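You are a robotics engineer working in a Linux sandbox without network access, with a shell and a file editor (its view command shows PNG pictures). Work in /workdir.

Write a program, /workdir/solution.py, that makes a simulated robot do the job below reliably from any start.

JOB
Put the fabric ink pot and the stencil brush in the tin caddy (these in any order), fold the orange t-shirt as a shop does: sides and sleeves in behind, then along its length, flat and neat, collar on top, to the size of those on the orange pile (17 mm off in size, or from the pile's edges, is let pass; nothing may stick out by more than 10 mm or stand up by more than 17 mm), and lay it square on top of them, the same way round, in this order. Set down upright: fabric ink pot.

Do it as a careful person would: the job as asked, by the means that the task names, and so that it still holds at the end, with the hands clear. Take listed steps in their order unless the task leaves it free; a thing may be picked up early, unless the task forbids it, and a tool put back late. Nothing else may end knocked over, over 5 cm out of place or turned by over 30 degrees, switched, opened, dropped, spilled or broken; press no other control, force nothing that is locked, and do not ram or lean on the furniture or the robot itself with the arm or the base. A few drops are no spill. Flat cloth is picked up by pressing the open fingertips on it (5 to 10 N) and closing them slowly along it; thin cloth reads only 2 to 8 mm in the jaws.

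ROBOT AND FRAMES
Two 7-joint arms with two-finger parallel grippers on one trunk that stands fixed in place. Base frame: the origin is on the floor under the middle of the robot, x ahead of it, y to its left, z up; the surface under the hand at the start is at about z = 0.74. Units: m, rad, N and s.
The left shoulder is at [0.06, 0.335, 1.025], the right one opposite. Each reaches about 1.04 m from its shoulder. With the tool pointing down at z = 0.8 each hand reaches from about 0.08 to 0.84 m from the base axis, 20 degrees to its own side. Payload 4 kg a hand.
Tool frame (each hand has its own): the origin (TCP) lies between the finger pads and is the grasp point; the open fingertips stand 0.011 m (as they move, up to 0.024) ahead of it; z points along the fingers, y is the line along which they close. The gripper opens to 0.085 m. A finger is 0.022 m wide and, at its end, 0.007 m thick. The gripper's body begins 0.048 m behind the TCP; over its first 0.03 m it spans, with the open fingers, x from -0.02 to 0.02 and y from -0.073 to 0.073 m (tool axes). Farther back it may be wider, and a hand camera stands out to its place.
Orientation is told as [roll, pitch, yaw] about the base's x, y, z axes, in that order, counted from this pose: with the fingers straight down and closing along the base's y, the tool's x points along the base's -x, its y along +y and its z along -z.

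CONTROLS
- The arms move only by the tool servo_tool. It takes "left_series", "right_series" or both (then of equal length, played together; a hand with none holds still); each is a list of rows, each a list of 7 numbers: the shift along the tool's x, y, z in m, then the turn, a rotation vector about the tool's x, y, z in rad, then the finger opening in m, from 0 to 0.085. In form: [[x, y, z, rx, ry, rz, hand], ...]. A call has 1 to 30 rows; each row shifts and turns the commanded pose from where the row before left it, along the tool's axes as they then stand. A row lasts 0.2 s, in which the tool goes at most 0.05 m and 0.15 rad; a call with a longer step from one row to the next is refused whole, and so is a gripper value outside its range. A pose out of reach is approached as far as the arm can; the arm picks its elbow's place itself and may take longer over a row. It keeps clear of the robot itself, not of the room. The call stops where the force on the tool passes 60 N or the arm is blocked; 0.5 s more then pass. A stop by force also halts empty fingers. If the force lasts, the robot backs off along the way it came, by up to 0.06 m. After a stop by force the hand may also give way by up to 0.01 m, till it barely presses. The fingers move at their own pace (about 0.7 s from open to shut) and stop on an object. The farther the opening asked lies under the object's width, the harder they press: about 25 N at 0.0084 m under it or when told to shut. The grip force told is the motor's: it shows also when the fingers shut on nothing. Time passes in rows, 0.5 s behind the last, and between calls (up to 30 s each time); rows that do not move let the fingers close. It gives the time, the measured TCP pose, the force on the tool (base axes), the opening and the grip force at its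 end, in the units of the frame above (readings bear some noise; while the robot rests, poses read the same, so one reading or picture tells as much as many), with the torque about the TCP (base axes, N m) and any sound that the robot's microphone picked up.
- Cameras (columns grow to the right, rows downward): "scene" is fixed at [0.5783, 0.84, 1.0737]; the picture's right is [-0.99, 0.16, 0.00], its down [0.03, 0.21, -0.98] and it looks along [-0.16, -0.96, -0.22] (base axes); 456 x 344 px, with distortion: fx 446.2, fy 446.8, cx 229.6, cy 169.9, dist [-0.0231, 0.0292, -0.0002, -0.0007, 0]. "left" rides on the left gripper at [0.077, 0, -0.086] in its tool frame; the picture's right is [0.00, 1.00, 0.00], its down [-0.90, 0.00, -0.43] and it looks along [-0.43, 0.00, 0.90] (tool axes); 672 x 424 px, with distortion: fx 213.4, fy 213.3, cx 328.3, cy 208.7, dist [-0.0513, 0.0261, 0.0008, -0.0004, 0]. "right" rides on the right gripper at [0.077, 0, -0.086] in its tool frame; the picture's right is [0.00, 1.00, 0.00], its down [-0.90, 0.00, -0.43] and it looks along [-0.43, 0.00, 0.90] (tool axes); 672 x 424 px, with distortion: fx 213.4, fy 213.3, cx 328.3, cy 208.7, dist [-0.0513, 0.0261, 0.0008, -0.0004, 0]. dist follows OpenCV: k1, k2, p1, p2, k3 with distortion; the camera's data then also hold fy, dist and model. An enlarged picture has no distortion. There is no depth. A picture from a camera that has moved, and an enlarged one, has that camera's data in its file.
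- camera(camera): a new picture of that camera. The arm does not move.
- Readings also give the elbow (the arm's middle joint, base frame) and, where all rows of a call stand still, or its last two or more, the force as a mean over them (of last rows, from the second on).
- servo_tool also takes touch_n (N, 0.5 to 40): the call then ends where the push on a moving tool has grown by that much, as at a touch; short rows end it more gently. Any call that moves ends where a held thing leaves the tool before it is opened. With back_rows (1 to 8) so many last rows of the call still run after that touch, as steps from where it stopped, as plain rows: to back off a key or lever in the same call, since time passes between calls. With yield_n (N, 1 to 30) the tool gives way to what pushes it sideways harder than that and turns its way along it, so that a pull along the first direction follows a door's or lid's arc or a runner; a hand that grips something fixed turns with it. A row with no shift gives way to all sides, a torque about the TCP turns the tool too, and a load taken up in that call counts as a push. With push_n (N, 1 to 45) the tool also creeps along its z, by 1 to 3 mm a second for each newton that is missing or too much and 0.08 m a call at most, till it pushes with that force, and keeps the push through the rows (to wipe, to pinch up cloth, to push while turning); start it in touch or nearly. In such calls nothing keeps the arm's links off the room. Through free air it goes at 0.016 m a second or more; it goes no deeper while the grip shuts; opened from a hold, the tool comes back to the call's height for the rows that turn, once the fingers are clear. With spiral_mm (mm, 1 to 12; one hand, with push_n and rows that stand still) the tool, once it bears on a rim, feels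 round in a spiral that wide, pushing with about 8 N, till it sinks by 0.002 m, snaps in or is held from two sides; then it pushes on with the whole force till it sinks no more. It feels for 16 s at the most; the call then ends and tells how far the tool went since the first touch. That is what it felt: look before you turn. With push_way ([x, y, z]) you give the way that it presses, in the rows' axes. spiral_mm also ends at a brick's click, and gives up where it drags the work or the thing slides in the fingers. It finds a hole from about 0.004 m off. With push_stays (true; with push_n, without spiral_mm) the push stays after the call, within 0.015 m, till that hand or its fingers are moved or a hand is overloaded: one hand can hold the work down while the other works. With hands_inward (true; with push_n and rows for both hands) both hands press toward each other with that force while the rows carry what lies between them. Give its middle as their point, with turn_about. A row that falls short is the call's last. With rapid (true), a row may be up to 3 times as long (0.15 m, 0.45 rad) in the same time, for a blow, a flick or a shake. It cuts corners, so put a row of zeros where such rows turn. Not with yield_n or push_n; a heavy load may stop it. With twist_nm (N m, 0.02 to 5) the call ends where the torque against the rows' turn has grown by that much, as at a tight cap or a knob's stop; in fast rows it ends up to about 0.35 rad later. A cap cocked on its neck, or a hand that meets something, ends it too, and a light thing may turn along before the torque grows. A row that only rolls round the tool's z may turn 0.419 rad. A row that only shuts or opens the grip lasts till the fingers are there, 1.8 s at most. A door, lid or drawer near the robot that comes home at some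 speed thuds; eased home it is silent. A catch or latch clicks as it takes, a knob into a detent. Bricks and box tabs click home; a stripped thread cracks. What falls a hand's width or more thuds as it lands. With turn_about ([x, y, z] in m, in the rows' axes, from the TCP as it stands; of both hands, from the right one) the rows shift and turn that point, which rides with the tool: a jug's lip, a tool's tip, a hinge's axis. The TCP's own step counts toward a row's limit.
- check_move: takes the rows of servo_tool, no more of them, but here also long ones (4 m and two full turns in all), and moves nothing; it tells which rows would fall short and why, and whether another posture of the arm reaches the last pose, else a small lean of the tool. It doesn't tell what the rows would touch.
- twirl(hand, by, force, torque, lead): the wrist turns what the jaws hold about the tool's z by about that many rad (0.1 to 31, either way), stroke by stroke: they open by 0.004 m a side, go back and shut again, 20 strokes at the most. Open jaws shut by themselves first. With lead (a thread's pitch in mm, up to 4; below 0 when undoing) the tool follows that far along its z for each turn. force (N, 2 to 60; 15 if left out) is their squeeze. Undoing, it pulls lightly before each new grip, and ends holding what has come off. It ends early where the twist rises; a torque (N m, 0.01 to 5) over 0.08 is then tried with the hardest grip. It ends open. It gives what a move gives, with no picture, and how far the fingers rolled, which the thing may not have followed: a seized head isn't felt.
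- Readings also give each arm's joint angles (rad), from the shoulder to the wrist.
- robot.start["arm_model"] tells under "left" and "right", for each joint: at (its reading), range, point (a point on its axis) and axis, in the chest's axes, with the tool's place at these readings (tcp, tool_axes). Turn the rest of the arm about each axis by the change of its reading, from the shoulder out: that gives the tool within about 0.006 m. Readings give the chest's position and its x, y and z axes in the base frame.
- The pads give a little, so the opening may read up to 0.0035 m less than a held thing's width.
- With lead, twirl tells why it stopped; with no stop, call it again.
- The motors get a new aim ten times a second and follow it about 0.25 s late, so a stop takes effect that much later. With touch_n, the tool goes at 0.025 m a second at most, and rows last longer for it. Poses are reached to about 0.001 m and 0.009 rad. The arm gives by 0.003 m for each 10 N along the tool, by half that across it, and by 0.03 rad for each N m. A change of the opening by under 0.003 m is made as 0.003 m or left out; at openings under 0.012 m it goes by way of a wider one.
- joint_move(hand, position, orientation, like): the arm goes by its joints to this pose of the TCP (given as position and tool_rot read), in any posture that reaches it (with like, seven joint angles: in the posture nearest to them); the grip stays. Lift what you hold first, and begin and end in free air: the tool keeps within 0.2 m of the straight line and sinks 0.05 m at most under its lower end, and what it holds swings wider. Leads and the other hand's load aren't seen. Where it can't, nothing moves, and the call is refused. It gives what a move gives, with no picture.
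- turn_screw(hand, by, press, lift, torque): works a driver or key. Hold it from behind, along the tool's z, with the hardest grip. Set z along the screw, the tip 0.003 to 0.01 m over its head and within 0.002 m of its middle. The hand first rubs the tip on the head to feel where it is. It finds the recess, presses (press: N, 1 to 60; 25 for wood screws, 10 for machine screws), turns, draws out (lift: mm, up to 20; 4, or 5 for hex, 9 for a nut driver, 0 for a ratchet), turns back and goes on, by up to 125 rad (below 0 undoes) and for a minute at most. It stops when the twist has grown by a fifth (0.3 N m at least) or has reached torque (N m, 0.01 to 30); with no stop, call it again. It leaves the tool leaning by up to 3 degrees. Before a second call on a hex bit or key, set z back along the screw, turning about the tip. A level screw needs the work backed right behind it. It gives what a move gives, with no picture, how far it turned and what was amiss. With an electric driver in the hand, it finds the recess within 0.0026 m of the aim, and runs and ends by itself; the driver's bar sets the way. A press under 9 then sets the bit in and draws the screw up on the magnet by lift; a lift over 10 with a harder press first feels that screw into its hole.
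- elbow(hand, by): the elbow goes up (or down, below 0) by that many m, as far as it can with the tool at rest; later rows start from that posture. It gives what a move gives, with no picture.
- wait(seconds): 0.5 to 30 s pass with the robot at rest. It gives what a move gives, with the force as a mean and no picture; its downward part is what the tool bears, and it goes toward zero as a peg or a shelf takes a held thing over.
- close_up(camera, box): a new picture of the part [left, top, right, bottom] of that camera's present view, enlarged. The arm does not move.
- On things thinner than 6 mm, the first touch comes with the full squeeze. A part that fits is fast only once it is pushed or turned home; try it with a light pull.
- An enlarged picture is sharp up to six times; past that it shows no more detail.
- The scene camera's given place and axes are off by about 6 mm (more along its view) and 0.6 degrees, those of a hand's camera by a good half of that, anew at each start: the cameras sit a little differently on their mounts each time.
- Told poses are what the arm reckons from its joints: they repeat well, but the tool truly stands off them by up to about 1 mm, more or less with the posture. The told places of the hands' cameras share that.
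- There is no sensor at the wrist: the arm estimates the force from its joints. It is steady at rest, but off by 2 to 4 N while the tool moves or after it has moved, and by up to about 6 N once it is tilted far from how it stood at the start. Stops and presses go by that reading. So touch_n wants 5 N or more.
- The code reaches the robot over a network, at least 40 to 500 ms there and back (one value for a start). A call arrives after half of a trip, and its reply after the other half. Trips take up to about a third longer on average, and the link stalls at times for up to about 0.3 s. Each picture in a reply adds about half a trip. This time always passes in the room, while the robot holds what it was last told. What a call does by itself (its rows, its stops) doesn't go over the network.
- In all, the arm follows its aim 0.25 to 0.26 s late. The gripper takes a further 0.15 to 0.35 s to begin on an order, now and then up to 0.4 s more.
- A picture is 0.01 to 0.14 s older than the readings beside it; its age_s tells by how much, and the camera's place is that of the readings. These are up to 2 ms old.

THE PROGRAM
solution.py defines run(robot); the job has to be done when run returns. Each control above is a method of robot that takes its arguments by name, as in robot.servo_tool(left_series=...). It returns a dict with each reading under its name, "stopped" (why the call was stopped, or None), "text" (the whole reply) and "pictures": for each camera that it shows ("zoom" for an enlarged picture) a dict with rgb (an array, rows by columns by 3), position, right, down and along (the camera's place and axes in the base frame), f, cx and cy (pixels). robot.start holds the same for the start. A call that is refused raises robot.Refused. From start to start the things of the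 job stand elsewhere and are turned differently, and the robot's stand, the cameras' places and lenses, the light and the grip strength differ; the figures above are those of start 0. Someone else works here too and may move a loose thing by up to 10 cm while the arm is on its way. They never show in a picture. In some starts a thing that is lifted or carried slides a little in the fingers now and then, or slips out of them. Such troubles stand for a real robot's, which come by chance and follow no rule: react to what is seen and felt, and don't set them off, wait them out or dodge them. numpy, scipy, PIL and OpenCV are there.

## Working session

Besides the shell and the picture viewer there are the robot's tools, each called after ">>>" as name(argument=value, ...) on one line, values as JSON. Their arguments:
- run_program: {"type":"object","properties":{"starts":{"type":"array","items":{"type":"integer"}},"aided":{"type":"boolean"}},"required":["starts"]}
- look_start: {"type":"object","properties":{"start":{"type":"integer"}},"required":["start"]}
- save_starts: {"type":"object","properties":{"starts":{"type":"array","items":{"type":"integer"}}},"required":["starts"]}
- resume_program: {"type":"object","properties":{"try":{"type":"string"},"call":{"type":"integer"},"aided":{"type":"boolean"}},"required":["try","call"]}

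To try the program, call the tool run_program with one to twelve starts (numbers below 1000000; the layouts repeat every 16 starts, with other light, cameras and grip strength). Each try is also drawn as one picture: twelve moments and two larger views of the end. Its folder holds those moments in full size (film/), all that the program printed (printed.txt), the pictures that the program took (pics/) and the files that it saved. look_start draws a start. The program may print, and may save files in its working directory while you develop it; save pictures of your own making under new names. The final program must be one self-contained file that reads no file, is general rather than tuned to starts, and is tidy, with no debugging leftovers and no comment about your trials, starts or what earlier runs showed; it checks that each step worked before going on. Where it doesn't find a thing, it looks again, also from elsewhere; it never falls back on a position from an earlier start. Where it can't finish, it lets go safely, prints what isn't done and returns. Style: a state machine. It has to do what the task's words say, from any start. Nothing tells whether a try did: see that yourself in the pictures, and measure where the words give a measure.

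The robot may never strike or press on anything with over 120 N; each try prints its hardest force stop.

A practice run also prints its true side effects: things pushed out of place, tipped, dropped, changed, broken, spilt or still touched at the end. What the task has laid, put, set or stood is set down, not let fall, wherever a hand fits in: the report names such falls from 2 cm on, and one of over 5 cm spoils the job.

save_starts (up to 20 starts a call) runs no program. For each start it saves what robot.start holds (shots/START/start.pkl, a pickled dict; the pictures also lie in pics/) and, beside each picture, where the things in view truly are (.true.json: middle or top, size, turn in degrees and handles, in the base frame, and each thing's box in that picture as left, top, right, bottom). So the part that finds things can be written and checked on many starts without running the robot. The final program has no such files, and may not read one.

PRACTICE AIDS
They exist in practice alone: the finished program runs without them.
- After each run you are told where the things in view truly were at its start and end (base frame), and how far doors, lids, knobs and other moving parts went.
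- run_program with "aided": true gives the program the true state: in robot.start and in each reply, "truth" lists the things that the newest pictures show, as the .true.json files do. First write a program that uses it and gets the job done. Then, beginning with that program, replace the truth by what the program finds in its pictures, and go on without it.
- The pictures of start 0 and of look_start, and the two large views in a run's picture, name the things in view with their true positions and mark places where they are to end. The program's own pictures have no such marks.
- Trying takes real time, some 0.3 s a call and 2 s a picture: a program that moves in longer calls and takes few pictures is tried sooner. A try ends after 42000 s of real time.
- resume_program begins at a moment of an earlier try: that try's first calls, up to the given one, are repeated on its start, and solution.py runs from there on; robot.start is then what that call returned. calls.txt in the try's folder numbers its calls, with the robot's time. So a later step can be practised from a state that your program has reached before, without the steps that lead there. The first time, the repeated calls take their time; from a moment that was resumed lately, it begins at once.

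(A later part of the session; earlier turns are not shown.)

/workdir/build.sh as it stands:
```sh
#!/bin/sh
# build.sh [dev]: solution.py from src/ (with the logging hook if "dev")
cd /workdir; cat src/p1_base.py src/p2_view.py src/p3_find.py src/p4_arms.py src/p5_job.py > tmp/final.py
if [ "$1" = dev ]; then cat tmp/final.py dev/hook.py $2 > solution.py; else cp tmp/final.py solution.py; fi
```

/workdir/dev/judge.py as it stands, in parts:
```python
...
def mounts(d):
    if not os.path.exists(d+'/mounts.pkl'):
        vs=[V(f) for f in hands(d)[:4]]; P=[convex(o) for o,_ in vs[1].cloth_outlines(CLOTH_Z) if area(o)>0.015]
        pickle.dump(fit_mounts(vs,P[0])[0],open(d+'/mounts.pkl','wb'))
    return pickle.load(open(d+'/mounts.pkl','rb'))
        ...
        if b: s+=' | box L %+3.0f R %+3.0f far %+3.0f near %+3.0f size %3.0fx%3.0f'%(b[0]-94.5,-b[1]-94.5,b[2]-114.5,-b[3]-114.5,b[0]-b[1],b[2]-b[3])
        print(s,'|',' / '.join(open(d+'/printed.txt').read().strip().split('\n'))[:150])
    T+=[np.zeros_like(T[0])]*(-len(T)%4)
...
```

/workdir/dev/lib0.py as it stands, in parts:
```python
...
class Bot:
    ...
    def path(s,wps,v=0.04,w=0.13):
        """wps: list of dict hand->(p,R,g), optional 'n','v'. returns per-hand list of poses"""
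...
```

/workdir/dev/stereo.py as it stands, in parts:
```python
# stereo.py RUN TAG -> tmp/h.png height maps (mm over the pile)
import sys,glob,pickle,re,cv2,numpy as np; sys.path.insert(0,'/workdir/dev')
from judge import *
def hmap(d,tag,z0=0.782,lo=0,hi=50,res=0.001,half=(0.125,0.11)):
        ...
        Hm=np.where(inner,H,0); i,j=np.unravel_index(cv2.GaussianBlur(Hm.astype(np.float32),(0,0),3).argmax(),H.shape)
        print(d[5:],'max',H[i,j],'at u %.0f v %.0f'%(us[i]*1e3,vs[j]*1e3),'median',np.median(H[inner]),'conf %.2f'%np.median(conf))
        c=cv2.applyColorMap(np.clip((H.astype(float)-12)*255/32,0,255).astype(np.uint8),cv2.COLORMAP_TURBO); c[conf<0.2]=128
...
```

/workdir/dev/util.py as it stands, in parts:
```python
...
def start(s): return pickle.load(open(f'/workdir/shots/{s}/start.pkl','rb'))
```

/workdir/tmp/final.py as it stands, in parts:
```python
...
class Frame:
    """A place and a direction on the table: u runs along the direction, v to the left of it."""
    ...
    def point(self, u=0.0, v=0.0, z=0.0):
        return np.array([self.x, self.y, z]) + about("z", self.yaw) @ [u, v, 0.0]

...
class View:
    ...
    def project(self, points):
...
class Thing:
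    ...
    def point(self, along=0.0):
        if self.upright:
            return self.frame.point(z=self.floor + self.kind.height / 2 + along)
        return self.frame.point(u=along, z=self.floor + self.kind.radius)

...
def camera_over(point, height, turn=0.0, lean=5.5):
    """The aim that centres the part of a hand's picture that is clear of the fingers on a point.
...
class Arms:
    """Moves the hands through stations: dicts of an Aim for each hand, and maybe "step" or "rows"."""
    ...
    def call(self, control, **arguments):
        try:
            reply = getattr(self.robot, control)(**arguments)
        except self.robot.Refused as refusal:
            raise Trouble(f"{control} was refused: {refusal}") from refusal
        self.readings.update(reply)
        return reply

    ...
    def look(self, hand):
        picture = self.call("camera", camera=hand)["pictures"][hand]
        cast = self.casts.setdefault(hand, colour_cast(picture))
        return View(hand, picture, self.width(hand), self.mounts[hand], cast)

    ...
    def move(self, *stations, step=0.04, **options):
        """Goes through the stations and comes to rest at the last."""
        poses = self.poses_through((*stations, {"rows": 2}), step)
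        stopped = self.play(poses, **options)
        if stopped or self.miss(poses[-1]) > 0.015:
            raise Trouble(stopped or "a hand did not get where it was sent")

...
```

```bash
cd /workdir && cp solution.py tmp/solution_047.py && cat > dev/measure.py <<'E'


import pickle as _pk
def run(robot):
    arms=Arms(robot); p=robot.start['right_position']
    r=arms.call('camera',camera='scene')
    t=[t for t in r['truth'] if t['name']=='orange t-shirt'][0]; pile=[q for q in r['truth'] if q['name']=='folded orange t-shirt']
    pile=max(pile,key=lambda q:q['centre'][2]); frame=Frame(*pile['centre'][:2],pile['yaw']+90); z=0.81; out=[]
    print('top_z',t['top_z'],'own',t['own_corners'][:2])
    for du,dv in ((0,0.06),(0,-0.04),(-0.03,0.01)):
        arms.move({'right':camera_over(frame.point(du,dv),0.3)}); arms.call('wait',seconds=0.5)
        v=arms.look('right'); px=v.project(np.array([frame.point(a*.125,b*.125,z) for a in(1,-1) for b in(1,-1)]))
        box=[int(max(0,px[:,0].min())),int(max(0,px[:,1].min())),int(min(672,px[:,0].max())),int(min(424,px[:,1].max()))]
        out.append(arms.call('close_up',camera='right',box=box)['pictures']['zoom'])
    _pk.dump((out,None,v.told_axes,(frame.x,frame.y,frame.yaw)),open('stereo_a.pkl','wb')); _pk.dump(r['truth'],open('truth.pkl','wb'))
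E
cat tmp/final.py dev/measure.py > solution.py; python3 -c "
import json
for t in json.load(open('shots/208/pics/000_scene.true.json'))['things']:
    if 'shirt' in t['name']: print(t)
"
```

```text
{'name': 'orange t-shirt', 'centre': [0.646, -0.005, 0.742], 'corners': [[0.761, -0.257, 0.743], [0.761, 0.247, 0.743], [0.415, 0.162, 0.742], [0.415, -0.171, 0.742]], 'top_z': 0.748, 'own_corners': [[0.415, 0.162, 0.742], [0.415, -0.171, 0.742], [0.761, -0.257, 0.743], [0.761, 0.247, 0.743]], 'lies_open': 1.0, 'neck': [0.849, -0.005, 0.742], 'box': [22, 172, 260, 291]}
{'name': 'folded orange t-shirt', 'centre': [0.536, -0.36, 0.771], 'size': [0.189, 0.229, 0.021], 'yaw': -89.0, 'tilt': 0, 'foot_top_z': [0.761, 0.782], 'box': [183, 142, 267, 172]}
{'name': 'folded orange t-shirt', 'centre': [0.535, -0.368, 0.75], 'size': [0.189, 0.229, 0.021], 'yaw': -91.0, 'tilt': 0, 'foot_top_z': [0.738, 0.762], 'box': [186, 154, 269, 179]}
```

>>> resume_program(try="047_start718", call=115, aided=true)

```text
start 718: the program ran to its end; ended at 305 s after 13 calls; force stops 0; side effects: none; picture: runs/048_start718/film.png
truly, at the start (base frame, m): fabric ink pot middle [0.481, -0.212, 0.766], turned -94.0 degrees; tin caddy top [0.735, -0.365, 0.743], turned -90.0 degrees; stencil brush middle [0.523, 0.214, 0.752], turned 153.0 degrees; orange t-shirt middle [0.646, -0.005, 0.742], its own corners (two of the hem, then the upper outer ends) [[0.415, 0.162, 0.742], [0.415, -0.171, 0.742], [0.761, -0.257, 0.743], [0.761, 0.247, 0.743]], the middle of its top edge [0.849, -0.005, 0.742], 100% lying open; folded orange t-shirt middle [0.536, -0.36, 0.771], turned -89.0 degrees; folded orange t-shirt middle [0.535, -0.368, 0.75], turned -91.0 degrees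; checked napkin middle [0.607, 0.469, 0.76], its own corners [[0.706, 0.527, 0.741], [0.652, 0.406, 0.741], [0.652, 0.416, 0.756], [0.493, 0.545, 0.741]], 28% lying open; tin caddy middle [0.735, -0.365, 0.755], turned -90.0 degrees
truly, at the end (base frame, m): fabric ink pot middle [0.755, -0.399, 0.77], turned 173.0 degrees; tin caddy top [0.735, -0.365, 0.743], turned -90.0 degrees; stencil brush middle [0.737, -0.334, 0.756], turned -53.0 degrees; orange t-shirt middle [0.521, -0.352, 0.796], its own corners (two of the hem, then the upper outer ends) [[0.588, -0.301, 0.787], [0.608, -0.38, 0.786], [0.587, -0.306, 0.798], [0.581, -0.398, 0.798]], the middle of its top edge [0.639, -0.343, 0.783], 28% lying open; folded orange t-shirt middle [0.536, -0.36, 0.771], turned -89.0 degrees; folded orange t-shirt middle [0.535, -0.368, 0.75], turned -91.0 degrees; tin caddy middle [0.735, -0.365, 0.755], turned -90.0 degrees
top_z 0.819 own [[0.588, -0.301, 0.787], [0.608, -0.38, 0.786]]
```

>>> resume_program(try="047_start714", call=98, aided=true)

```text
start 714: the program ran to its end; ended at 274 s after 13 calls; force stops 0; side effects: none; picture: runs/049_start714/film.png
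truly, at the start (base frame, m): fabric ink pot middle [0.493, -0.269, 0.766], turned -91.0 degrees; tin caddy top [0.735, -0.415, 0.743], turned -90.0 degrees; stencil brush middle [0.478, 0.168, 0.787], turned -58.0 degrees; orange t-shirt middle [0.646, -0.055, 0.742], its own corners (two of the hem, then the upper outer ends) [[0.415, 0.112, 0.742], [0.415, -0.221, 0.742], [0.761, -0.307, 0.743], [0.761, 0.197, 0.743]], the middle of its top edge [0.849, -0.055, 0.742], 100% lying open; folded orange t-shirt middle [0.536, -0.41, 0.771], turned -89.0 degrees; folded orange t-shirt middle [0.535, -0.418, 0.75], turned -91.0 degrees
truly, at the end (base frame, m): fabric ink pot middle [0.753, -0.448, 0.77], turned 177.0 degrees; tin caddy top [0.735, -0.415, 0.743], turned -90.0 degrees; stencil brush middle [0.76, -0.378, 0.791], turned -116.0 degrees; orange t-shirt middle [0.526, -0.408, 0.797], its own corners (two of the hem, then the upper outer ends) [[0.619, -0.33, 0.792], [0.618, -0.468, 0.786], [0.573, -0.366, 0.8], [0.583, -0.402, 0.796]], the middle of its top edge [0.639, -0.43, 0.783], 28% lying open; folded orange t-shirt middle [0.536, -0.41, 0.771], turned -89.0 degrees; folded orange t-shirt middle [0.535, -0.418, 0.75], turned -91.0 degrees; tin caddy middle [0.735, -0.415, 0.755], turned -90.0 degrees
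top_z 0.82 own [[0.619, -0.33, 0.792], [0.618, -0.468, 0.786]]
```

>>> resume_program(try="047_start712", call=112, aided=true)

```text
start 712: the program ran to its end; ended at 301 s after 13 calls; force stops 0; side effects: none; picture: runs/050_start712/film.png
truly, at the start (base frame, m): fabric ink pot middle [0.526, -0.217, 0.766], turned -81.0 degrees; tin caddy top [0.735, -0.365, 0.743], turned -90.0 degrees; stencil brush middle [0.608, 0.306, 0.752], turned 137.0 degrees; orange t-shirt middle [0.646, -0.005, 0.742], its own corners (two of the hem, then the upper outer ends) [[0.415, 0.162, 0.742], [0.415, -0.171, 0.742], [0.761, -0.257, 0.743], [0.761, 0.247, 0.743]], the middle of its top edge [0.849, -0.005, 0.742], 100% lying open; folded orange t-shirt middle [0.53, -0.359, 0.771], turned -90.0 degrees; folded orange t-shirt middle [0.529, -0.368, 0.75], turned -93.0 degrees; tin caddy middle [0.735, -0.365, 0.755], turned -90.0 degrees
truly, at the end (base frame, m): fabric ink pot middle [0.757, -0.399, 0.77], turned -171.0 degrees; tin caddy top [0.735, -0.365, 0.743], turned -90.0 degrees; stencil brush middle [0.735, -0.331, 0.756], turned 128.0 degrees; orange t-shirt middle [0.518, -0.352, 0.795], its own corners (two of the hem, then the upper outer ends) [[0.586, -0.307, 0.792], [0.602, -0.405, 0.788], [0.594, -0.313, 0.8], [0.565, -0.402, 0.794]], the middle of its top edge [0.635, -0.355, 0.784], 28% lying open; folded orange t-shirt middle [0.53, -0.359, 0.771], turned -90.0 degrees; folded orange t-shirt middle [0.529, -0.368, 0.75], turned -93.0 degrees; tin caddy middle [0.735, -0.365, 0.755], turned -90.0 degrees; checked napkin middle [0.607, 0.469, 0.76], its own corners [[0.706, 0.527, 0.741], [0.652, 0.406, 0.741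], [0.652, 0.416, 0.756], [0.493, 0.545, 0.741]], 28% lying open
top_z 0.82 own [[0.586, -0.307, 0.792], [0.602, -0.405, 0.788]]
```

>>> resume_program(try="047_start717", call=112, aided=true)

```text
start 717: the program ran to its end; ended at 325 s after 13 calls; force stops 0; side effects: none; picture: runs/051_start717/film.png
truly, at the start (base frame, m): fabric ink pot middle [0.578, -0.208, 0.766], turned -85.0 degrees; tin caddy top [0.785, -0.365, 0.743], turned -90.0 degrees; stencil brush middle [0.535, 0.265, 0.752], turned -17.0 degrees; orange t-shirt middle [0.696, -0.005, 0.742], its own corners (two of the hem, then the upper outer ends) [[0.465, 0.161, 0.742], [0.465, -0.172, 0.742], [0.811, -0.258, 0.743], [0.811, 0.247, 0.743]], the middle of its top edge [0.899, -0.005, 0.742], 100% lying open; folded orange t-shirt middle [0.586, -0.36, 0.771], turned -89.0 degrees; folded orange t-shirt middle [0.585, -0.368, 0.75], turned -91.0 degrees; tin caddy middle [0.785, -0.365, 0.755], turned -90.0 degrees
truly, at the end (base frame, m): fabric ink pot middle [0.802, -0.401, 0.77], turned -179.0 degrees; tin caddy top [0.785, -0.365, 0.743], turned -90.0 degrees; stencil brush middle [0.786, -0.33, 0.756], turned -50.0 degrees; orange t-shirt middle [0.574, -0.359, 0.797], its own corners (two of the hem, then the upper outer ends) [[0.666, -0.312, 0.783], [0.629, -0.386, 0.798], [0.65, -0.32, 0.793], [0.601, -0.411, 0.806]], the middle of its top edge [0.687, -0.357, 0.783], 27% lying open; folded orange t-shirt middle [0.586, -0.36, 0.771], turned -89.0 degrees; folded orange t-shirt middle [0.585, -0.369, 0.75], turned -91.0 degrees; tin caddy middle [0.785, -0.365, 0.755], turned -90.0 degrees; checked napkin middle [0.657, 0.469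, 0.76], its own corners [[0.756, 0.527, 0.741], [0.703, 0.406, 0.741], [0.702, 0.416, 0.756], [0.543, 0.545, 0.741]], 28% lying open
top_z 0.821 own [[0.666, -0.312, 0.783], [0.629, -0.386, 0.798]]
```

>>> resume_program(try="047_start722", call=104, aided=true)

```text
start 722: the program ran to its end; ended at 295 s after 13 calls; force stops 0; side effects: none; picture: runs/052_start722/film.png
truly, at the start (base frame, m): fabric ink pot middle [0.564, -0.206, 0.766], turned -87.0 degrees; tin caddy top [0.735, -0.365, 0.743], turned -90.0 degrees; stencil brush middle [0.5, 0.181, 0.787], turned -96.0 degrees; orange t-shirt middle [0.646, -0.005, 0.742], its own corners (two of the hem, then the upper outer ends) [[0.415, 0.162, 0.742], [0.415, -0.171, 0.742], [0.761, -0.257, 0.743], [0.761, 0.247, 0.743]], the middle of its top edge [0.849, -0.005, 0.742], 100% lying open; folded orange t-shirt middle [0.536, -0.36, 0.771], turned -89.0 degrees; folded orange t-shirt middle [0.535, -0.368, 0.75], turned -91.0 degrees; tin caddy middle [0.735, -0.365, 0.755], turned -90.0 degrees
truly, at the end (base frame, m): fabric ink pot middle [0.753, -0.398, 0.77], turned -178.0 degrees; tin caddy top [0.735, -0.365, 0.743], turned -90.0 degrees; stencil brush middle [0.76, -0.329, 0.791], turned -146.0 degrees; orange t-shirt middle [0.52, -0.36, 0.797], its own corners (two of the hem, then the upper outer ends) [[0.615, -0.339, 0.786], [0.589, -0.413, 0.792], [0.579, -0.307, 0.807], [0.561, -0.417, 0.802]], the middle of its top edge [0.633, -0.363, 0.783], 27% lying open; folded orange t-shirt middle [0.536, -0.36, 0.771], turned -89.0 degrees; folded orange t-shirt middle [0.535, -0.368, 0.75], turned -91.0 degrees; tin caddy middle [0.735, -0.365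, 0.755], turned -90.0 degrees
top_z 0.819 own [[0.615, -0.339, 0.786], [0.589, -0.413, 0.792]]
```

>>> resume_program(try="047_start720", call=95, aided=true)

```text
start 720: the program ran to its end; ended at 264 s after 13 calls; force stops 0; side effects: none; picture: runs/053_start720/film.png
truly, at the start (base frame, m): fabric ink pot middle [0.51, -0.214, 0.766], turned -98.0 degrees; tin caddy top [0.735, -0.365, 0.743], turned -90.0 degrees; stencil brush middle [0.545, 0.254, 0.787], turned -113.0 degrees; orange t-shirt middle [0.646, -0.005, 0.742], its own corners (two of the hem, then the upper outer ends) [[0.415, 0.162, 0.742], [0.415, -0.171, 0.742], [0.761, -0.257, 0.743], [0.761, 0.247, 0.743]], the middle of its top edge [0.849, -0.005, 0.742], 100% lying open; folded orange t-shirt middle [0.536, -0.36, 0.771], turned -89.0 degrees; folded orange t-shirt middle [0.535, -0.368, 0.75], turned -91.0 degrees; tin caddy middle [0.735, -0.365, 0.755], turned -90.0 degrees; checked napkin middle [0.607, 0.469, 0.76], its own corners [[0.706, 0.527, 0.741], [0.652, 0.406, 0.741], [0.652, 0.416, 0.756], [0.493, 0.545, 0.741]], 28% lying open
truly, at the end (base frame, m): fabric ink pot middle [0.752, -0.398, 0.77], turned 171.0 degrees; tin caddy top [0.735, -0.365, 0.743], turned -90.0 degrees; stencil brush middle [0.758, -0.326, 0.791], turned -162.0 degrees; orange t-shirt middle [0.523, -0.357, 0.797], its own corners (two of the hem, then the upper outer ends) [[0.609, -0.322, 0.784], [0.586, -0.366, 0.791], [0.597, -0.316, 0.8], [0.571, -0.413, 0.801]], the middle of its top edge [0.642, -0.35, 0.783], 27% lying open; folded orange t-shirt middle [0.536, -0.36, 0.771], turned -89.0 degrees; folded orange t-shirt middle [0.535,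 -0.368, 0.75], turned -91.0 degrees; tin caddy middle [0.735, -0.365, 0.755], turned -90.0 degrees; checked napkin middle [0.607, 0.469, 0.76], its own corners [[0.706, 0.527, 0.741], [0.652, 0.406, 0.741], [0.652, 0.416, 0.756], [0.493, 0.545, 0.741]], 28% lying open
top_z 0.819 own [[0.609, -0.322, 0.784], [0.586, -0.366, 0.791]]
```

```bash
cd /workdir && cp tmp/solution_047.py solution.py; cat > dev/st2.py <<'E'
# st2.py ORIG_RUN GLOB: height maps of resumed measuring runs
import sys; sys.path.insert(0,'/workdir/dev')
from stereo import *
T=[];I=[]
for d in sorted(glob.glob(f'runs/{sys.argv[2]}_start*'),key=lambda s:int(s.split('start')[1])):
    s=d.split('start')[1]; f=d+'/stereo_a.pkl'; p=list(pickle.load(open(f,'rb'))); p[1]=mounts(f'runs/{sys.argv[1]}_start{s}')['right']; pickle.dump(p,open(f,'wb'))
    H,conf,im,us,vs=hmap(d,'a',half=(0.125,0.12)); inner=(np.abs(us)[:,None]<0.11)&(np.abs(vs)[None]<0.085)&(conf>0.25)
    i,j=np.unravel_index(cv2.GaussianBlur(np.where(inner,H,0).astype(np.float32),(0,0),3).argmax(),H.shape); top=float(open(d+'/printed.txt').read().split()[1])*1e3-782
    print(s,'true top %.0f'%top,'stereo max',H[i,j],'at u %.0f v %.0f'%(us[i]*1e3,vs[j]*1e3),'median',np.median(H[inner]),'p10/p90',np.percentile(H[inner],[10,90]))
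    c=cv2.applyColorMap(np.clip((H.astype(float)-12)*255/32,0,255).astype(np.uint8),cv2.COLORMAP_TURBO); c[conf<0.2]=128
    cv2.putText(c,s,(2,14),0,0.5,(255,255,255),2); T.append(np.vstack([c,im[...,::-1]]))
T+=[np.zeros_like(T[0])]*(-len(T)%6); cv2.imwrite('tmp/h.png',np.vstack([np.hstack(T[i:i+6]) for i in range(0,len(T),6)]))
E
mkdir -p tmp/r; python3 - <<'E'
import re
s=open('/workdir/dev/st2.py').read().replace("sorted(glob.glob(f'runs/{sys.argv[2]}_start*')","sorted([x for g in sys.argv[2:] for x in glob.glob(f'runs/{g}_start*')]"); open('/workdir/dev/st2.py','w').write(s)
E
python3 dev/st2.py 047 '04[89]' '05[0-3]'
```

```text
712 true top 38 stereo max 43 at u 101 v 54 median 27.0 p10/p90 [18. 32.]
714 true top 38 stereo max 44 at u 99 v 59 median 27.0 p10/p90 [18. 35.]
717 true top 39 stereo max 38 at u 28 v -76 median 26.0 p10/p90 [16. 35.]
718 true top 37 stereo max 43 at u 93 v 77 median 27.0 p10/p90 [19. 37.]
720 true top 37 stereo max 38 at u 8 v 33 median 27.0 p10/p90 [17. 34.]
722 true top 37 stereo max 38 at u 8 v -46 median 29.0 p10/p90 [19. 35.]
```

View /workdir/tmp/h.png

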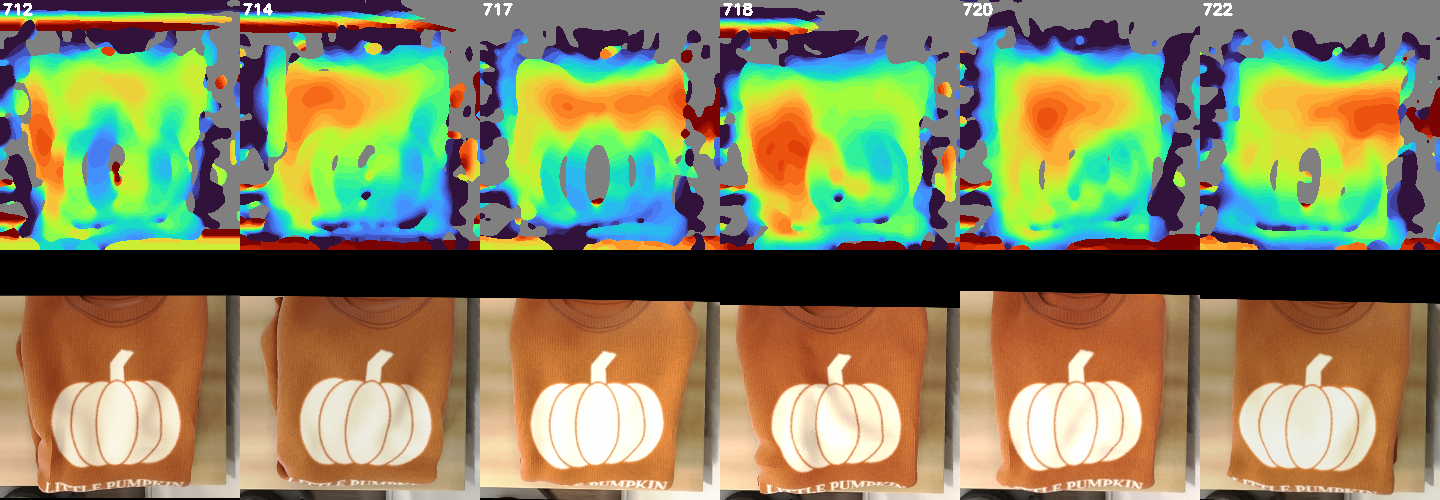

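```bash
cd /workdir && ./build.sh && cmp solution.py runs/047_start712/solution.py && echo "clean 047 build in place"
```

```text
clean 047 build in place
```

>>> run_program(starts=[724,725,726,727,728,729,730,731,732,733,734,735], aided=false)

```text
start 724: the program ran to its end; ended at 317 s after 101 calls; force stops 0; side effects: none; picture: runs/054_start724/film.png
truly, at the start (base frame, m): fabric ink pot middle [0.506, -0.214, 0.766], turned -80.0 degrees; tin caddy top [0.735, -0.365, 0.743], turned -90.0 degrees; stencil brush middle [0.465, 0.197, 0.787], turned -119.0 degrees; orange t-shirt middle [0.646, -0.005, 0.742], its own corners (two of the hem, then the upper outer ends) [[0.415, 0.162, 0.742], [0.415, -0.171, 0.742], [0.761, -0.257, 0.743], [0.761, 0.247, 0.743]], the middle of its top edge [0.849, -0.005, 0.742], 100% lying open; folded orange t-shirt middle [0.536, -0.36, 0.771], turned -89.0 degrees; folded orange t-shirt middle [0.535, -0.368, 0.75], turned -91.0 degrees; tin caddy middle [0.735, -0.365, 0.755], turned -90.0 degrees
truly, at the end (base frame, m): fabric ink pot middle [0.752, -0.398, 0.77], turned -172.0 degrees; tin caddy top [0.735, -0.365, 0.743], turned -90.0 degrees; stencil brush middle [0.758, -0.325, 0.791], turned -170.0 degrees; orange t-shirt middle [0.525, -0.357, 0.795], its own corners (two of the hem, then the upper outer ends) [[0.612, -0.335, 0.786], [0.611, -0.384, 0.785], [0.597, -0.298, 0.798], [0.562, -0.408, 0.804]], the middle of its top edge [0.643, -0.354, 0.783], 28% lying open; folded orange t-shirt middle [0.536, -0.36, 0.771], turned -89.0 degrees; folded orange t-shirt middle [0.535, -0.368, 0.75], turned -91.0 degrees; tin caddy middle [0.735, -0.365, 0.755],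 turned -90.0 degrees
The job is done.

start 725: the program ran to its end; ended at 267 s after 101 calls; force stops 0; side effects: none; picture: runs/054_start725/film.png
truly, at the start (base frame, m): fabric ink pot middle [0.499, -0.257, 0.766], turned -91.0 degrees; tin caddy top [0.735, -0.415, 0.743], turned -90.0 degrees; stencil brush middle [0.542, 0.18, 0.787], turned -120.0 degrees; orange t-shirt middle [0.646, -0.055, 0.742], its own corners (two of the hem, then the upper outer ends) [[0.415, 0.112, 0.742], [0.415, -0.221, 0.742], [0.761, -0.307, 0.743], [0.761, 0.197, 0.743]], the middle of its top edge [0.849, -0.055, 0.742], 100% lying open; folded orange t-shirt middle [0.536, -0.41, 0.771], turned -89.0 degrees; folded orange t-shirt middle [0.535, -0.418, 0.75], turned -91.0 degrees; tin caddy middle [0.735, -0.415, 0.755], turned -90.0 degrees
truly, at the end (base frame, m): fabric ink pot middle [0.753, -0.446, 0.77], turned 176.0 degrees; tin caddy top [0.735, -0.415, 0.743], turned -90.0 degrees; stencil brush middle [0.758, -0.376, 0.791], turned -170.0 degrees; orange t-shirt middle [0.523, -0.408, 0.797], its own corners (two of the hem, then the upper outer ends) [[0.601, -0.359, 0.79], [0.597, -0.44, 0.792], [0.6, -0.363, 0.801], [0.571, -0.458, 0.792]], the middle of its top edge [0.638, -0.396, 0.783], 28% lying open; folded orange t-shirt middle [0.536, -0.41, 0.771], turned -89.0 degrees; folded orange t-shirt middle [0.535, -0.418, 0.75], turned -91.0 degrees; tin caddy middle [0.735, -0.415, 0.755], turned -90.0 degrees
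The job is done.

start 726: the program ran to its end; ended at 306 s after 117 calls; force stops 0; side effects: none; picture: runs/054_start726/film.png
truly, at the start (base frame, m): fabric ink pot middle [0.48, -0.205, 0.766], turned -82.0 degrees; tin caddy top [0.735, -0.365, 0.743], turned -90.0 degrees; stencil brush middle [0.587, 0.258, 0.787], turned -116.0 degrees; orange t-shirt middle [0.646, -0.005, 0.742], its own corners (two of the hem, then the upper outer ends) [[0.415, 0.162, 0.742], [0.415, -0.171, 0.742], [0.761, -0.257, 0.743], [0.761, 0.247, 0.743]], the middle of its top edge [0.849, -0.005, 0.742], 100% lying open; folded orange t-shirt middle [0.536, -0.36, 0.771], turned -89.0 degrees; folded orange t-shirt middle [0.535, -0.368, 0.75], turned -91.0 degrees; tin caddy middle [0.735, -0.365, 0.755], turned -90.0 degrees
truly, at the end (base frame, m): fabric ink pot middle [0.756, -0.398, 0.77], turned -173.0 degrees; tin caddy top [0.735, -0.365, 0.743], turned -90.0 degrees; stencil brush middle [0.76, -0.328, 0.791], turned 79.0 degrees; orange t-shirt middle [0.528, -0.355, 0.795], its own corners (two of the hem, then the upper outer ends) [[0.627, -0.304, 0.786], [0.605, -0.402, 0.788], [0.593, -0.301, 0.802], [0.585, -0.4, 0.799]], the middle of its top edge [0.643, -0.349, 0.783], 28% lying open; folded orange t-shirt middle [0.536, -0.36, 0.771], turned -89.0 degrees; folded orange t-shirt middle [0.535, -0.368, 0.75], turned -91.0 degrees; tin caddy middle [0.735, -0.365, 0.755], turned -90.0 degrees
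The job is done.

start 727: the program ran to its end; ended at 258 s after 98 calls; force stops 0; side effects: none; picture: runs/054_start727/film.png
truly, at the start (base frame, m): fabric ink pot middle [0.48, -0.207, 0.766], turned -101.0 degrees; tin caddy top [0.735, -0.365, 0.743], turned -90.0 degrees; stencil brush middle [0.573, 0.186, 0.787], turned -126.0 degrees; orange t-shirt middle [0.646, -0.005, 0.742], its own corners (two of the hem, then the upper outer ends) [[0.415, 0.162, 0.742], [0.415, -0.171, 0.742], [0.761, -0.257, 0.743], [0.761, 0.247, 0.743]], the middle of its top edge [0.849, -0.005, 0.742], 100% lying open; folded orange t-shirt middle [0.536, -0.36, 0.771], turned -89.0 degrees; folded orange t-shirt middle [0.535, -0.368, 0.75], turned -91.0 degrees; tin caddy middle [0.735, -0.365, 0.755], turned -90.0 degrees
truly, at the end (base frame, m): fabric ink pot middle [0.755, -0.398, 0.77], turned 169.0 degrees; tin caddy top [0.735, -0.365, 0.743], turned -90.0 degrees; stencil brush middle [0.759, -0.327, 0.791], turned -172.0 degrees; orange t-shirt middle [0.523, -0.358, 0.797], its own corners (two of the hem, then the upper outer ends) [[0.587, -0.338, 0.787], [0.602, -0.39, 0.793], [0.588, -0.301, 0.802], [0.564, -0.413, 0.8]], the middle of its top edge [0.641, -0.359, 0.783], 27% lying open; folded orange t-shirt middle [0.536, -0.36, 0.771], turned -89.0 degrees; folded orange t-shirt middle [0.535, -0.368, 0.75], turned -91.0 degrees; tin caddy middle [0.735, -0.365, 0.755], turned -90.0 degrees; checked napkin middle [0.607, 0.469, 0.76], its own corners [[0.706, 0.527, 0.741], [0.652, 0.406, 0.741], [0.652, 0.416, 0.756], [0.493, 0.545, 0.741]], 28% lying open
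The job is done.

start 728: the program ran to its end; ended at 328 s after 115 calls; force stops 0; side effects: none; picture: runs/054_start728/film.png
truly, at the start (base frame, m): fabric ink pot middle [0.526, -0.217, 0.766], turned -81.0 degrees; tin caddy top [0.735, -0.365, 0.743], turned -90.0 degrees; stencil brush middle [0.608, 0.306, 0.752], turned 137.0 degrees; orange t-shirt middle [0.646, -0.005, 0.742], its own corners (two of the hem, then the upper outer ends) [[0.415, 0.162, 0.742], [0.415, -0.171, 0.742], [0.761, -0.257, 0.743], [0.761, 0.247, 0.743]], the middle of its top edge [0.849, -0.005, 0.742], 100% lying open; folded orange t-shirt middle [0.53, -0.359, 0.771], turned -90.0 degrees; folded orange t-shirt middle [0.529, -0.368, 0.75], turned -93.0 degrees; checked napkin middle [0.607, 0.469, 0.76], its own corners [[0.706, 0.527, 0.741], [0.652, 0.406, 0.741], [0.652, 0.416, 0.756], [0.493, 0.545, 0.741]], 28% lying open; tin caddy middle [0.735, -0.365, 0.755], turned -90.0 degrees
truly, at the end (base frame, m): fabric ink pot middle [0.761, -0.402, 0.77], turned -169.0 degrees; tin caddy top [0.735, -0.365, 0.743], turned -90.0 degrees; stencil brush middle [0.735, -0.331, 0.756], turned -53.0 degrees; orange t-shirt middle [0.519, -0.351, 0.796], its own corners (two of the hem, then the upper outer ends) [[0.611, -0.305, 0.786], [0.594, -0.406, 0.786], [0.586, -0.302, 0.804], [0.581, -0.395, 0.789]], the middle of its top edge [0.636, -0.35, 0.783], 27% lying open; folded orange t-shirt middle [0.53, -0.359, 0.771], turned -90.0 degrees; folded orange t-shirt middle [0.529, -0.368, 0.75], turned -93.0 degrees; tin caddy middle [0.735, -0.365, 0.755], turned -90.0 degrees; checked napkin middle [0.607, 0.469, 0.76], its own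 corners [[0.706, 0.527, 0.741], [0.652, 0.406, 0.741], [0.652, 0.416, 0.756], [0.493, 0.545, 0.741]], 28% lying open
The job is done.

start 729: the program ran to its end; ended at 278 s after 112 calls; force stops 0; side effects: none; picture: runs/054_start729/film.png
truly, at the start (base frame, m): fabric ink pot middle [0.559, -0.206, 0.766], turned -86.0 degrees; tin caddy top [0.735, -0.365, 0.743], turned -90.0 degrees; stencil brush middle [0.61, 0.287, 0.752], turned -83.0 degrees; orange t-shirt middle [0.646, -0.005, 0.742], its own corners (two of the hem, then the upper outer ends) [[0.415, 0.162, 0.742], [0.415, -0.171, 0.742], [0.761, -0.257, 0.743], [0.761, 0.247, 0.743]], the middle of its top edge [0.849, -0.005, 0.742], 100% lying open; folded orange t-shirt middle [0.536, -0.36, 0.771], turned -89.0 degrees; folded orange t-shirt middle [0.535, -0.368, 0.75], turned -91.0 degrees; tin caddy middle [0.735, -0.365, 0.755], turned -90.0 degrees
truly, at the end (base frame, m): fabric ink pot middle [0.757, -0.402, 0.77], turned -178.0 degrees; tin caddy top [0.735, -0.365, 0.743], turned -90.0 degrees; stencil brush middle [0.734, -0.328, 0.756], turned -52.0 degrees; orange t-shirt middle [0.52, -0.351, 0.794], its own corners (two of the hem, then the upper outer ends) [[0.593, -0.312, 0.788], [0.611, -0.395, 0.785], [0.59, -0.307, 0.798], [0.575, -0.394, 0.792]], the middle of its top edge [0.643, -0.346, 0.783], 30% lying open; folded orange t-shirt middle [0.536, -0.36, 0.771], turned -89.0 degrees; folded orange t-shirt middle [0.535, -0.368, 0.75], turned -91.0 degrees; tin caddy middle [0.735, -0.365, 0.755], turned -90.0 degrees
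The job is done.

start 730: the program ran to its end; ended at 272 s after 98 calls; force stops 0; side effects: none; picture: runs/054_start730/film.png
truly, at the start (base frame, m): fabric ink pot middle [0.493, -0.269, 0.766], turned -91.0 degrees; tin caddy top [0.735, -0.415, 0.743], turned -90.0 degrees; stencil brush middle [0.478, 0.168, 0.787], turned -58.0 degrees; orange t-shirt middle [0.646, -0.055, 0.742], its own corners (two of the hem, then the upper outer ends) [[0.415, 0.112, 0.742], [0.415, -0.221, 0.742], [0.761, -0.307, 0.743], [0.761, 0.197, 0.743]], the middle of its top edge [0.849, -0.055, 0.742], 100% lying open; folded orange t-shirt middle [0.536, -0.41, 0.771], turned -89.0 degrees; folded orange t-shirt middle [0.535, -0.418, 0.75], turned -91.0 degrees; tin caddy middle [0.735, -0.415, 0.755], turned -90.0 degrees
truly, at the end (base frame, m): fabric ink pot middle [0.753, -0.448, 0.77], turned 178.0 degrees; tin caddy top [0.735, -0.415, 0.743], turned -90.0 degrees; stencil brush middle [0.759, -0.377, 0.791], turned -107.0 degrees; orange t-shirt middle [0.524, -0.403, 0.796], its own corners (two of the hem, then the upper outer ends) [[0.61, -0.376, 0.794], [0.598, -0.425, 0.788], [0.591, -0.354, 0.806], [0.582, -0.451, 0.798]], the middle of its top edge [0.643, -0.393, 0.783], 29% lying open; folded orange t-shirt middle [0.536, -0.41, 0.771], turned -89.0 degrees; folded orange t-shirt middle [0.535, -0.418, 0.75], turned -91.0 degrees; tin caddy middle [0.735, -0.415, 0.755], turned -90.0 degrees
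The job is done.

start 731: the program ran to its end; ended at 256 s after 95 calls; force stops 0; side effects: none; picture: runs/054_start731/film.png
truly, at the start (base frame, m): fabric ink pot middle [0.54, -0.206, 0.766], turned -71.0 degrees; tin caddy top [0.735, -0.365, 0.743], turned -90.0 degrees; stencil brush middle [0.565, 0.238, 0.787], turned -105.0 degrees; orange t-shirt middle [0.646, -0.005, 0.742], its own corners (two of the hem, then the upper outer ends) [[0.415, 0.162, 0.742], [0.415, -0.171, 0.742], [0.761, -0.257, 0.743], [0.761, 0.247, 0.743]], the middle of its top edge [0.849, -0.005, 0.742], 100% lying open; folded orange t-shirt middle [0.536, -0.36, 0.771], turned -89.0 degrees; folded orange t-shirt middle [0.535, -0.368, 0.75], turned -91.0 degrees; tin caddy middle [0.735, -0.365, 0.755], turned -90.0 degrees; checked napkin middle [0.607, 0.469, 0.76], its own corners [[0.706, 0.527, 0.741], [0.652, 0.406, 0.741], [0.652, 0.416, 0.756], [0.493, 0.545, 0.741]], 28% lying open
truly, at the end (base frame, m): fabric ink pot middle [0.756, -0.398, 0.77], turned -163.0 degrees; tin caddy top [0.735, -0.365, 0.743], turned -90.0 degrees; stencil brush middle [0.76, -0.328, 0.791], turned -154.0 degrees; orange t-shirt middle [0.526, -0.359, 0.795], its own corners (two of the hem, then the upper outer ends) [[0.611, -0.322, 0.787], [0.611, -0.421, 0.787], [0.595, -0.307, 0.804], [0.585, -0.392, 0.79]], the middle of its top edge [0.642, -0.364, 0.784], 29% lying open; folded orange t-shirt middle [0.536, -0.36, 0.771], turned -89.0 degrees; folded orange t-shirt middle [0.535, -0.368, 0.75], turned -91.0 degrees; tin caddy middle [0.735, -0.365, 0.755], turned -90.0 degrees
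The job is done.

start 732: the program ran to its end; ended at 311 s after 112 calls; force stops 0; side effects: none; picture: runs/054_start732/film.png
truly, at the start (base frame, m): fabric ink pot middle [0.56, -0.204, 0.766], turned -90.0 degrees; tin caddy top [0.735, -0.365, 0.743], turned -90.0 degrees; stencil brush middle [0.536, 0.324, 0.752], turned -72.0 degrees; orange t-shirt middle [0.646, -0.005, 0.742], its own corners (two of the hem, then the upper outer ends) [[0.415, 0.161, 0.742], [0.415, -0.172, 0.742], [0.761, -0.258, 0.743], [0.761, 0.247, 0.743]], the middle of its top edge [0.849, -0.005, 0.742], 100% lying open; folded orange t-shirt middle [0.536, -0.36, 0.771], turned -89.0 degrees; folded orange t-shirt middle [0.535, -0.368, 0.75], turned -91.0 degrees; tin caddy middle [0.735, -0.365, 0.755], turned -90.0 degrees; checked napkin middle [0.607, 0.469, 0.76], its own corners [[0.706, 0.527, 0.741], [0.653, 0.406, 0.741], [0.652, 0.416, 0.756], [0.493, 0.545, 0.741]], 28% lying open
truly, at the end (base frame, m): fabric ink pot middle [0.758, -0.404, 0.77], turned 177.0 degrees; tin caddy top [0.735, -0.365, 0.743], turned -90.0 degrees; stencil brush middle [0.736, -0.332, 0.756], turned -52.0 degrees; orange t-shirt middle [0.524, -0.357, 0.797], its own corners (two of the hem, then the upper outer ends) [[0.609, -0.326, 0.786], [0.592, -0.436, 0.793], [0.585, -0.306, 0.806], [0.58, -0.371, 0.788]], the middle of its top edge [0.64, -0.353, 0.783], 27% lying open; folded orange t-shirt middle [0.537, -0.362, 0.771], turned -91.0 degrees; folded orange t-shirt middle [0.535, -0.369, 0.75], turned -91.0 degrees; tin caddy middle [0.735, -0.365, 0.755], turned -90.0 degrees
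The job is done.

start 733: the program ran to its end; ended at 285 s after 112 calls; force stops 0; side effects: none; picture: runs/054_start733/film.png
truly, at the start (base frame, m): fabric ink pot middle [0.578, -0.208, 0.766], turned -85.0 degrees; tin caddy top [0.785, -0.365, 0.743], turned -90.0 degrees; stencil brush middle [0.535, 0.266, 0.752], turned -17.0 degrees; orange t-shirt middle [0.696, -0.005, 0.742], its own corners (two of the hem, then the upper outer ends) [[0.465, 0.162, 0.742], [0.465, -0.171, 0.742], [0.811, -0.257, 0.743], [0.811, 0.247, 0.743]], the middle of its top edge [0.899, -0.005, 0.742], 100% lying open; folded orange t-shirt middle [0.586, -0.36, 0.771], turned -89.0 degrees; folded orange t-shirt middle [0.585, -0.368, 0.75], turned -91.0 degrees; tin caddy middle [0.785, -0.365, 0.755], turned -90.0 degrees
truly, at the end (base frame, m): fabric ink pot middle [0.804, -0.401, 0.77], turned 180.0 degrees; tin caddy top [0.785, -0.365, 0.743], turned -90.0 degrees; stencil brush middle [0.784, -0.329, 0.756], turned -52.0 degrees; orange t-shirt middle [0.576, -0.356, 0.795], its own corners (two of the hem, then the upper outer ends) [[0.65, -0.307, 0.786], [0.663, -0.4, 0.786], [0.649, -0.314, 0.802], [0.633, -0.399, 0.792]], the middle of its top edge [0.693, -0.356, 0.783], 29% lying open; folded orange t-shirt middle [0.586, -0.36, 0.771], turned -89.0 degrees; folded orange t-shirt middle [0.585, -0.368, 0.75], turned -91.0 degrees; tin caddy middle [0.785, -0.365, 0.755], turned -90.0 degrees
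The job is done.

start 734: the program ran to its end; ended at 313 s after 118 calls; force stops 0; side effects: none; picture: runs/054_start734/film.png
truly, at the start (base frame, m): fabric ink pot middle [0.481, -0.212, 0.766], turned -94.0 degrees; tin caddy top [0.735, -0.365, 0.743], turned -90.0 degrees; stencil brush middle [0.523, 0.214, 0.752], turned 153.0 degrees; orange t-shirt middle [0.646, -0.005, 0.742], its own corners (two of the hem, then the upper outer ends) [[0.415, 0.162, 0.742], [0.415, -0.171, 0.742], [0.761, -0.257, 0.743], [0.761, 0.247, 0.743]], the middle of its top edge [0.849, -0.005, 0.742], 100% lying open; folded orange t-shirt middle [0.536, -0.36, 0.771], turned -89.0 degrees; folded orange t-shirt middle [0.535, -0.368, 0.75], turned -91.0 degrees; tin caddy middle [0.735, -0.365, 0.755], turned -90.0 degrees
truly, at the end (base frame, m): fabric ink pot middle [0.76, -0.404, 0.77], turned 176.0 degrees; tin caddy top [0.735, -0.365, 0.743], turned -90.0 degrees; stencil brush middle [0.735, -0.332, 0.756], turned -53.0 degrees; orange t-shirt middle [0.52, -0.357, 0.798], its own corners (two of the hem, then the upper outer ends) [[0.589, -0.321, 0.785], [0.598, -0.395, 0.783], [0.585, -0.3, 0.8], [0.575, -0.387, 0.787]], the middle of its top edge [0.64, -0.345, 0.783], 26% lying open; folded orange t-shirt middle [0.537, -0.361, 0.771], turned -89.0 degrees; folded orange t-shirt middle [0.535, -0.368, 0.75], turned -91.0 degrees; tin caddy middle [0.735, -0.365, 0.755], turned -90.0 degrees
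The job is done.

start 735: the program ran to its end; ended at 283 s after 115 calls; force stops 0; side effects: none; picture: runs/054_start735/film.png
truly, at the start (base frame, m): fabric ink pot middle [0.513, -0.206, 0.766], turned -102.0 degrees; tin caddy top [0.735, -0.365, 0.743], turned -90.0 degrees; stencil brush middle [0.615, 0.241, 0.752], turned -26.0 degrees; orange t-shirt middle [0.646, -0.005, 0.742], its own corners (two of the hem, then the upper outer ends) [[0.415, 0.162, 0.742], [0.415, -0.171, 0.742], [0.761, -0.257, 0.743], [0.761, 0.247, 0.743]], the middle of its top edge [0.849, -0.005, 0.742], 100% lying open; folded orange t-shirt middle [0.536, -0.36, 0.771], turned -89.0 degrees; folded orange t-shirt middle [0.535, -0.368, 0.75], turned -91.0 degrees; checked napkin middle [0.607, 0.469, 0.76], its own corners [[0.706, 0.527, 0.741], [0.652, 0.406, 0.741], [0.652, 0.416, 0.756], [0.493, 0.545, 0.741]], 28% lying open; tin caddy middle [0.735, -0.365, 0.755], turned -90.0 degrees
truly, at the end (base frame, m): fabric ink pot middle [0.753, -0.403, 0.77], turned 163.0 degrees; tin caddy top [0.735, -0.365, 0.743], turned -90.0 degrees; stencil brush middle [0.736, -0.331, 0.756], turned -51.0 degrees; orange t-shirt middle [0.527, -0.359, 0.795], its own corners (two of the hem, then the upper outer ends) [[0.623, -0.309, 0.786], [0.608, -0.407, 0.785], [0.589, -0.311, 0.798], [0.577, -0.409, 0.793]], the middle of its top edge [0.644, -0.361, 0.783], 29% lying open; folded orange t-shirt middle [0.536, -0.36, 0.771], turned -89.0 degrees; folded orange t-shirt middle [0.535, -0.368, 0.75], turned -91.0 degrees; tin caddy middle [0.735, -0.365, 0.755], turned -90.0 degrees
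The job is done.
```

```bash
cd /workdir && cmp solution.py runs/047_start712/solution.py && echo same && python3 dev/judge.py 054 2>/dev/null
```

```text
same
054_start724       outline L  -3 R  -4 far  +3 near  -1 size 182x231 | box L  +2 R -24 far  +7 near  +7 size 166x243 | The job is done.
054_start725       outline L  -1 R  -4 far  +3 near  +2 size 185x234 | box L  +5 R  +1 far  +8 near  +8 size 195x245 | The job is done.
054_start726       outline L +10 R  +2 far  +6 near  -7 size 201x228 | box L +16 R  +2 far +10 near  +1 size 207x240 | The job is done.
054_start727       outline L  -2 R  -1 far  +1 near  -1 size 186x230 | box L  -0 R  +2 far  +6 near  +6 size 190x241 | The job is done.
054_start728       outline L  +9 R  -6 far  +5 near  -3 size 192x231 | The job is done.
054_start729       outline L +12 R  -9 far  +5 near  +1 size 192x235 | box L +13 R -21 far +10 near +15 size 181x254 | The job is done.
054_start730       outline L  +9 R  -7 far  +5 near  -2 size 191x232 | box L +13 R -22 far +10 near  +6 size 180x245 | The job is done.
054_start731       outline L  +4 R  +6 far  +3 near  -1 size 199x232 | box L  +7 R  +9 far  +7 near  +5 size 206x241 | The job is done.
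054_start732       outline L  -2 R  -0 far  +5 near  -2 size 186x232 | box L  +2 R  +2 far  +8 near  +5 size 193x242 | The job is done.
054_start733       outline L  +1 R  -1 far  +2 near  -3 size 189x228 | The job is done.
054_start734       outline L  -9 R  -7 far  +2 near  +3 size 173x235 | box L  -3 R -26 far  +6 near +12 size 160x248 | The job is done.
054_start735       outline L  +0 R  +4 far  +4 near  +2 size 193x234 | box L  +7 R +10 far  +8 near  +4 size 207x241 | The job is done.
```

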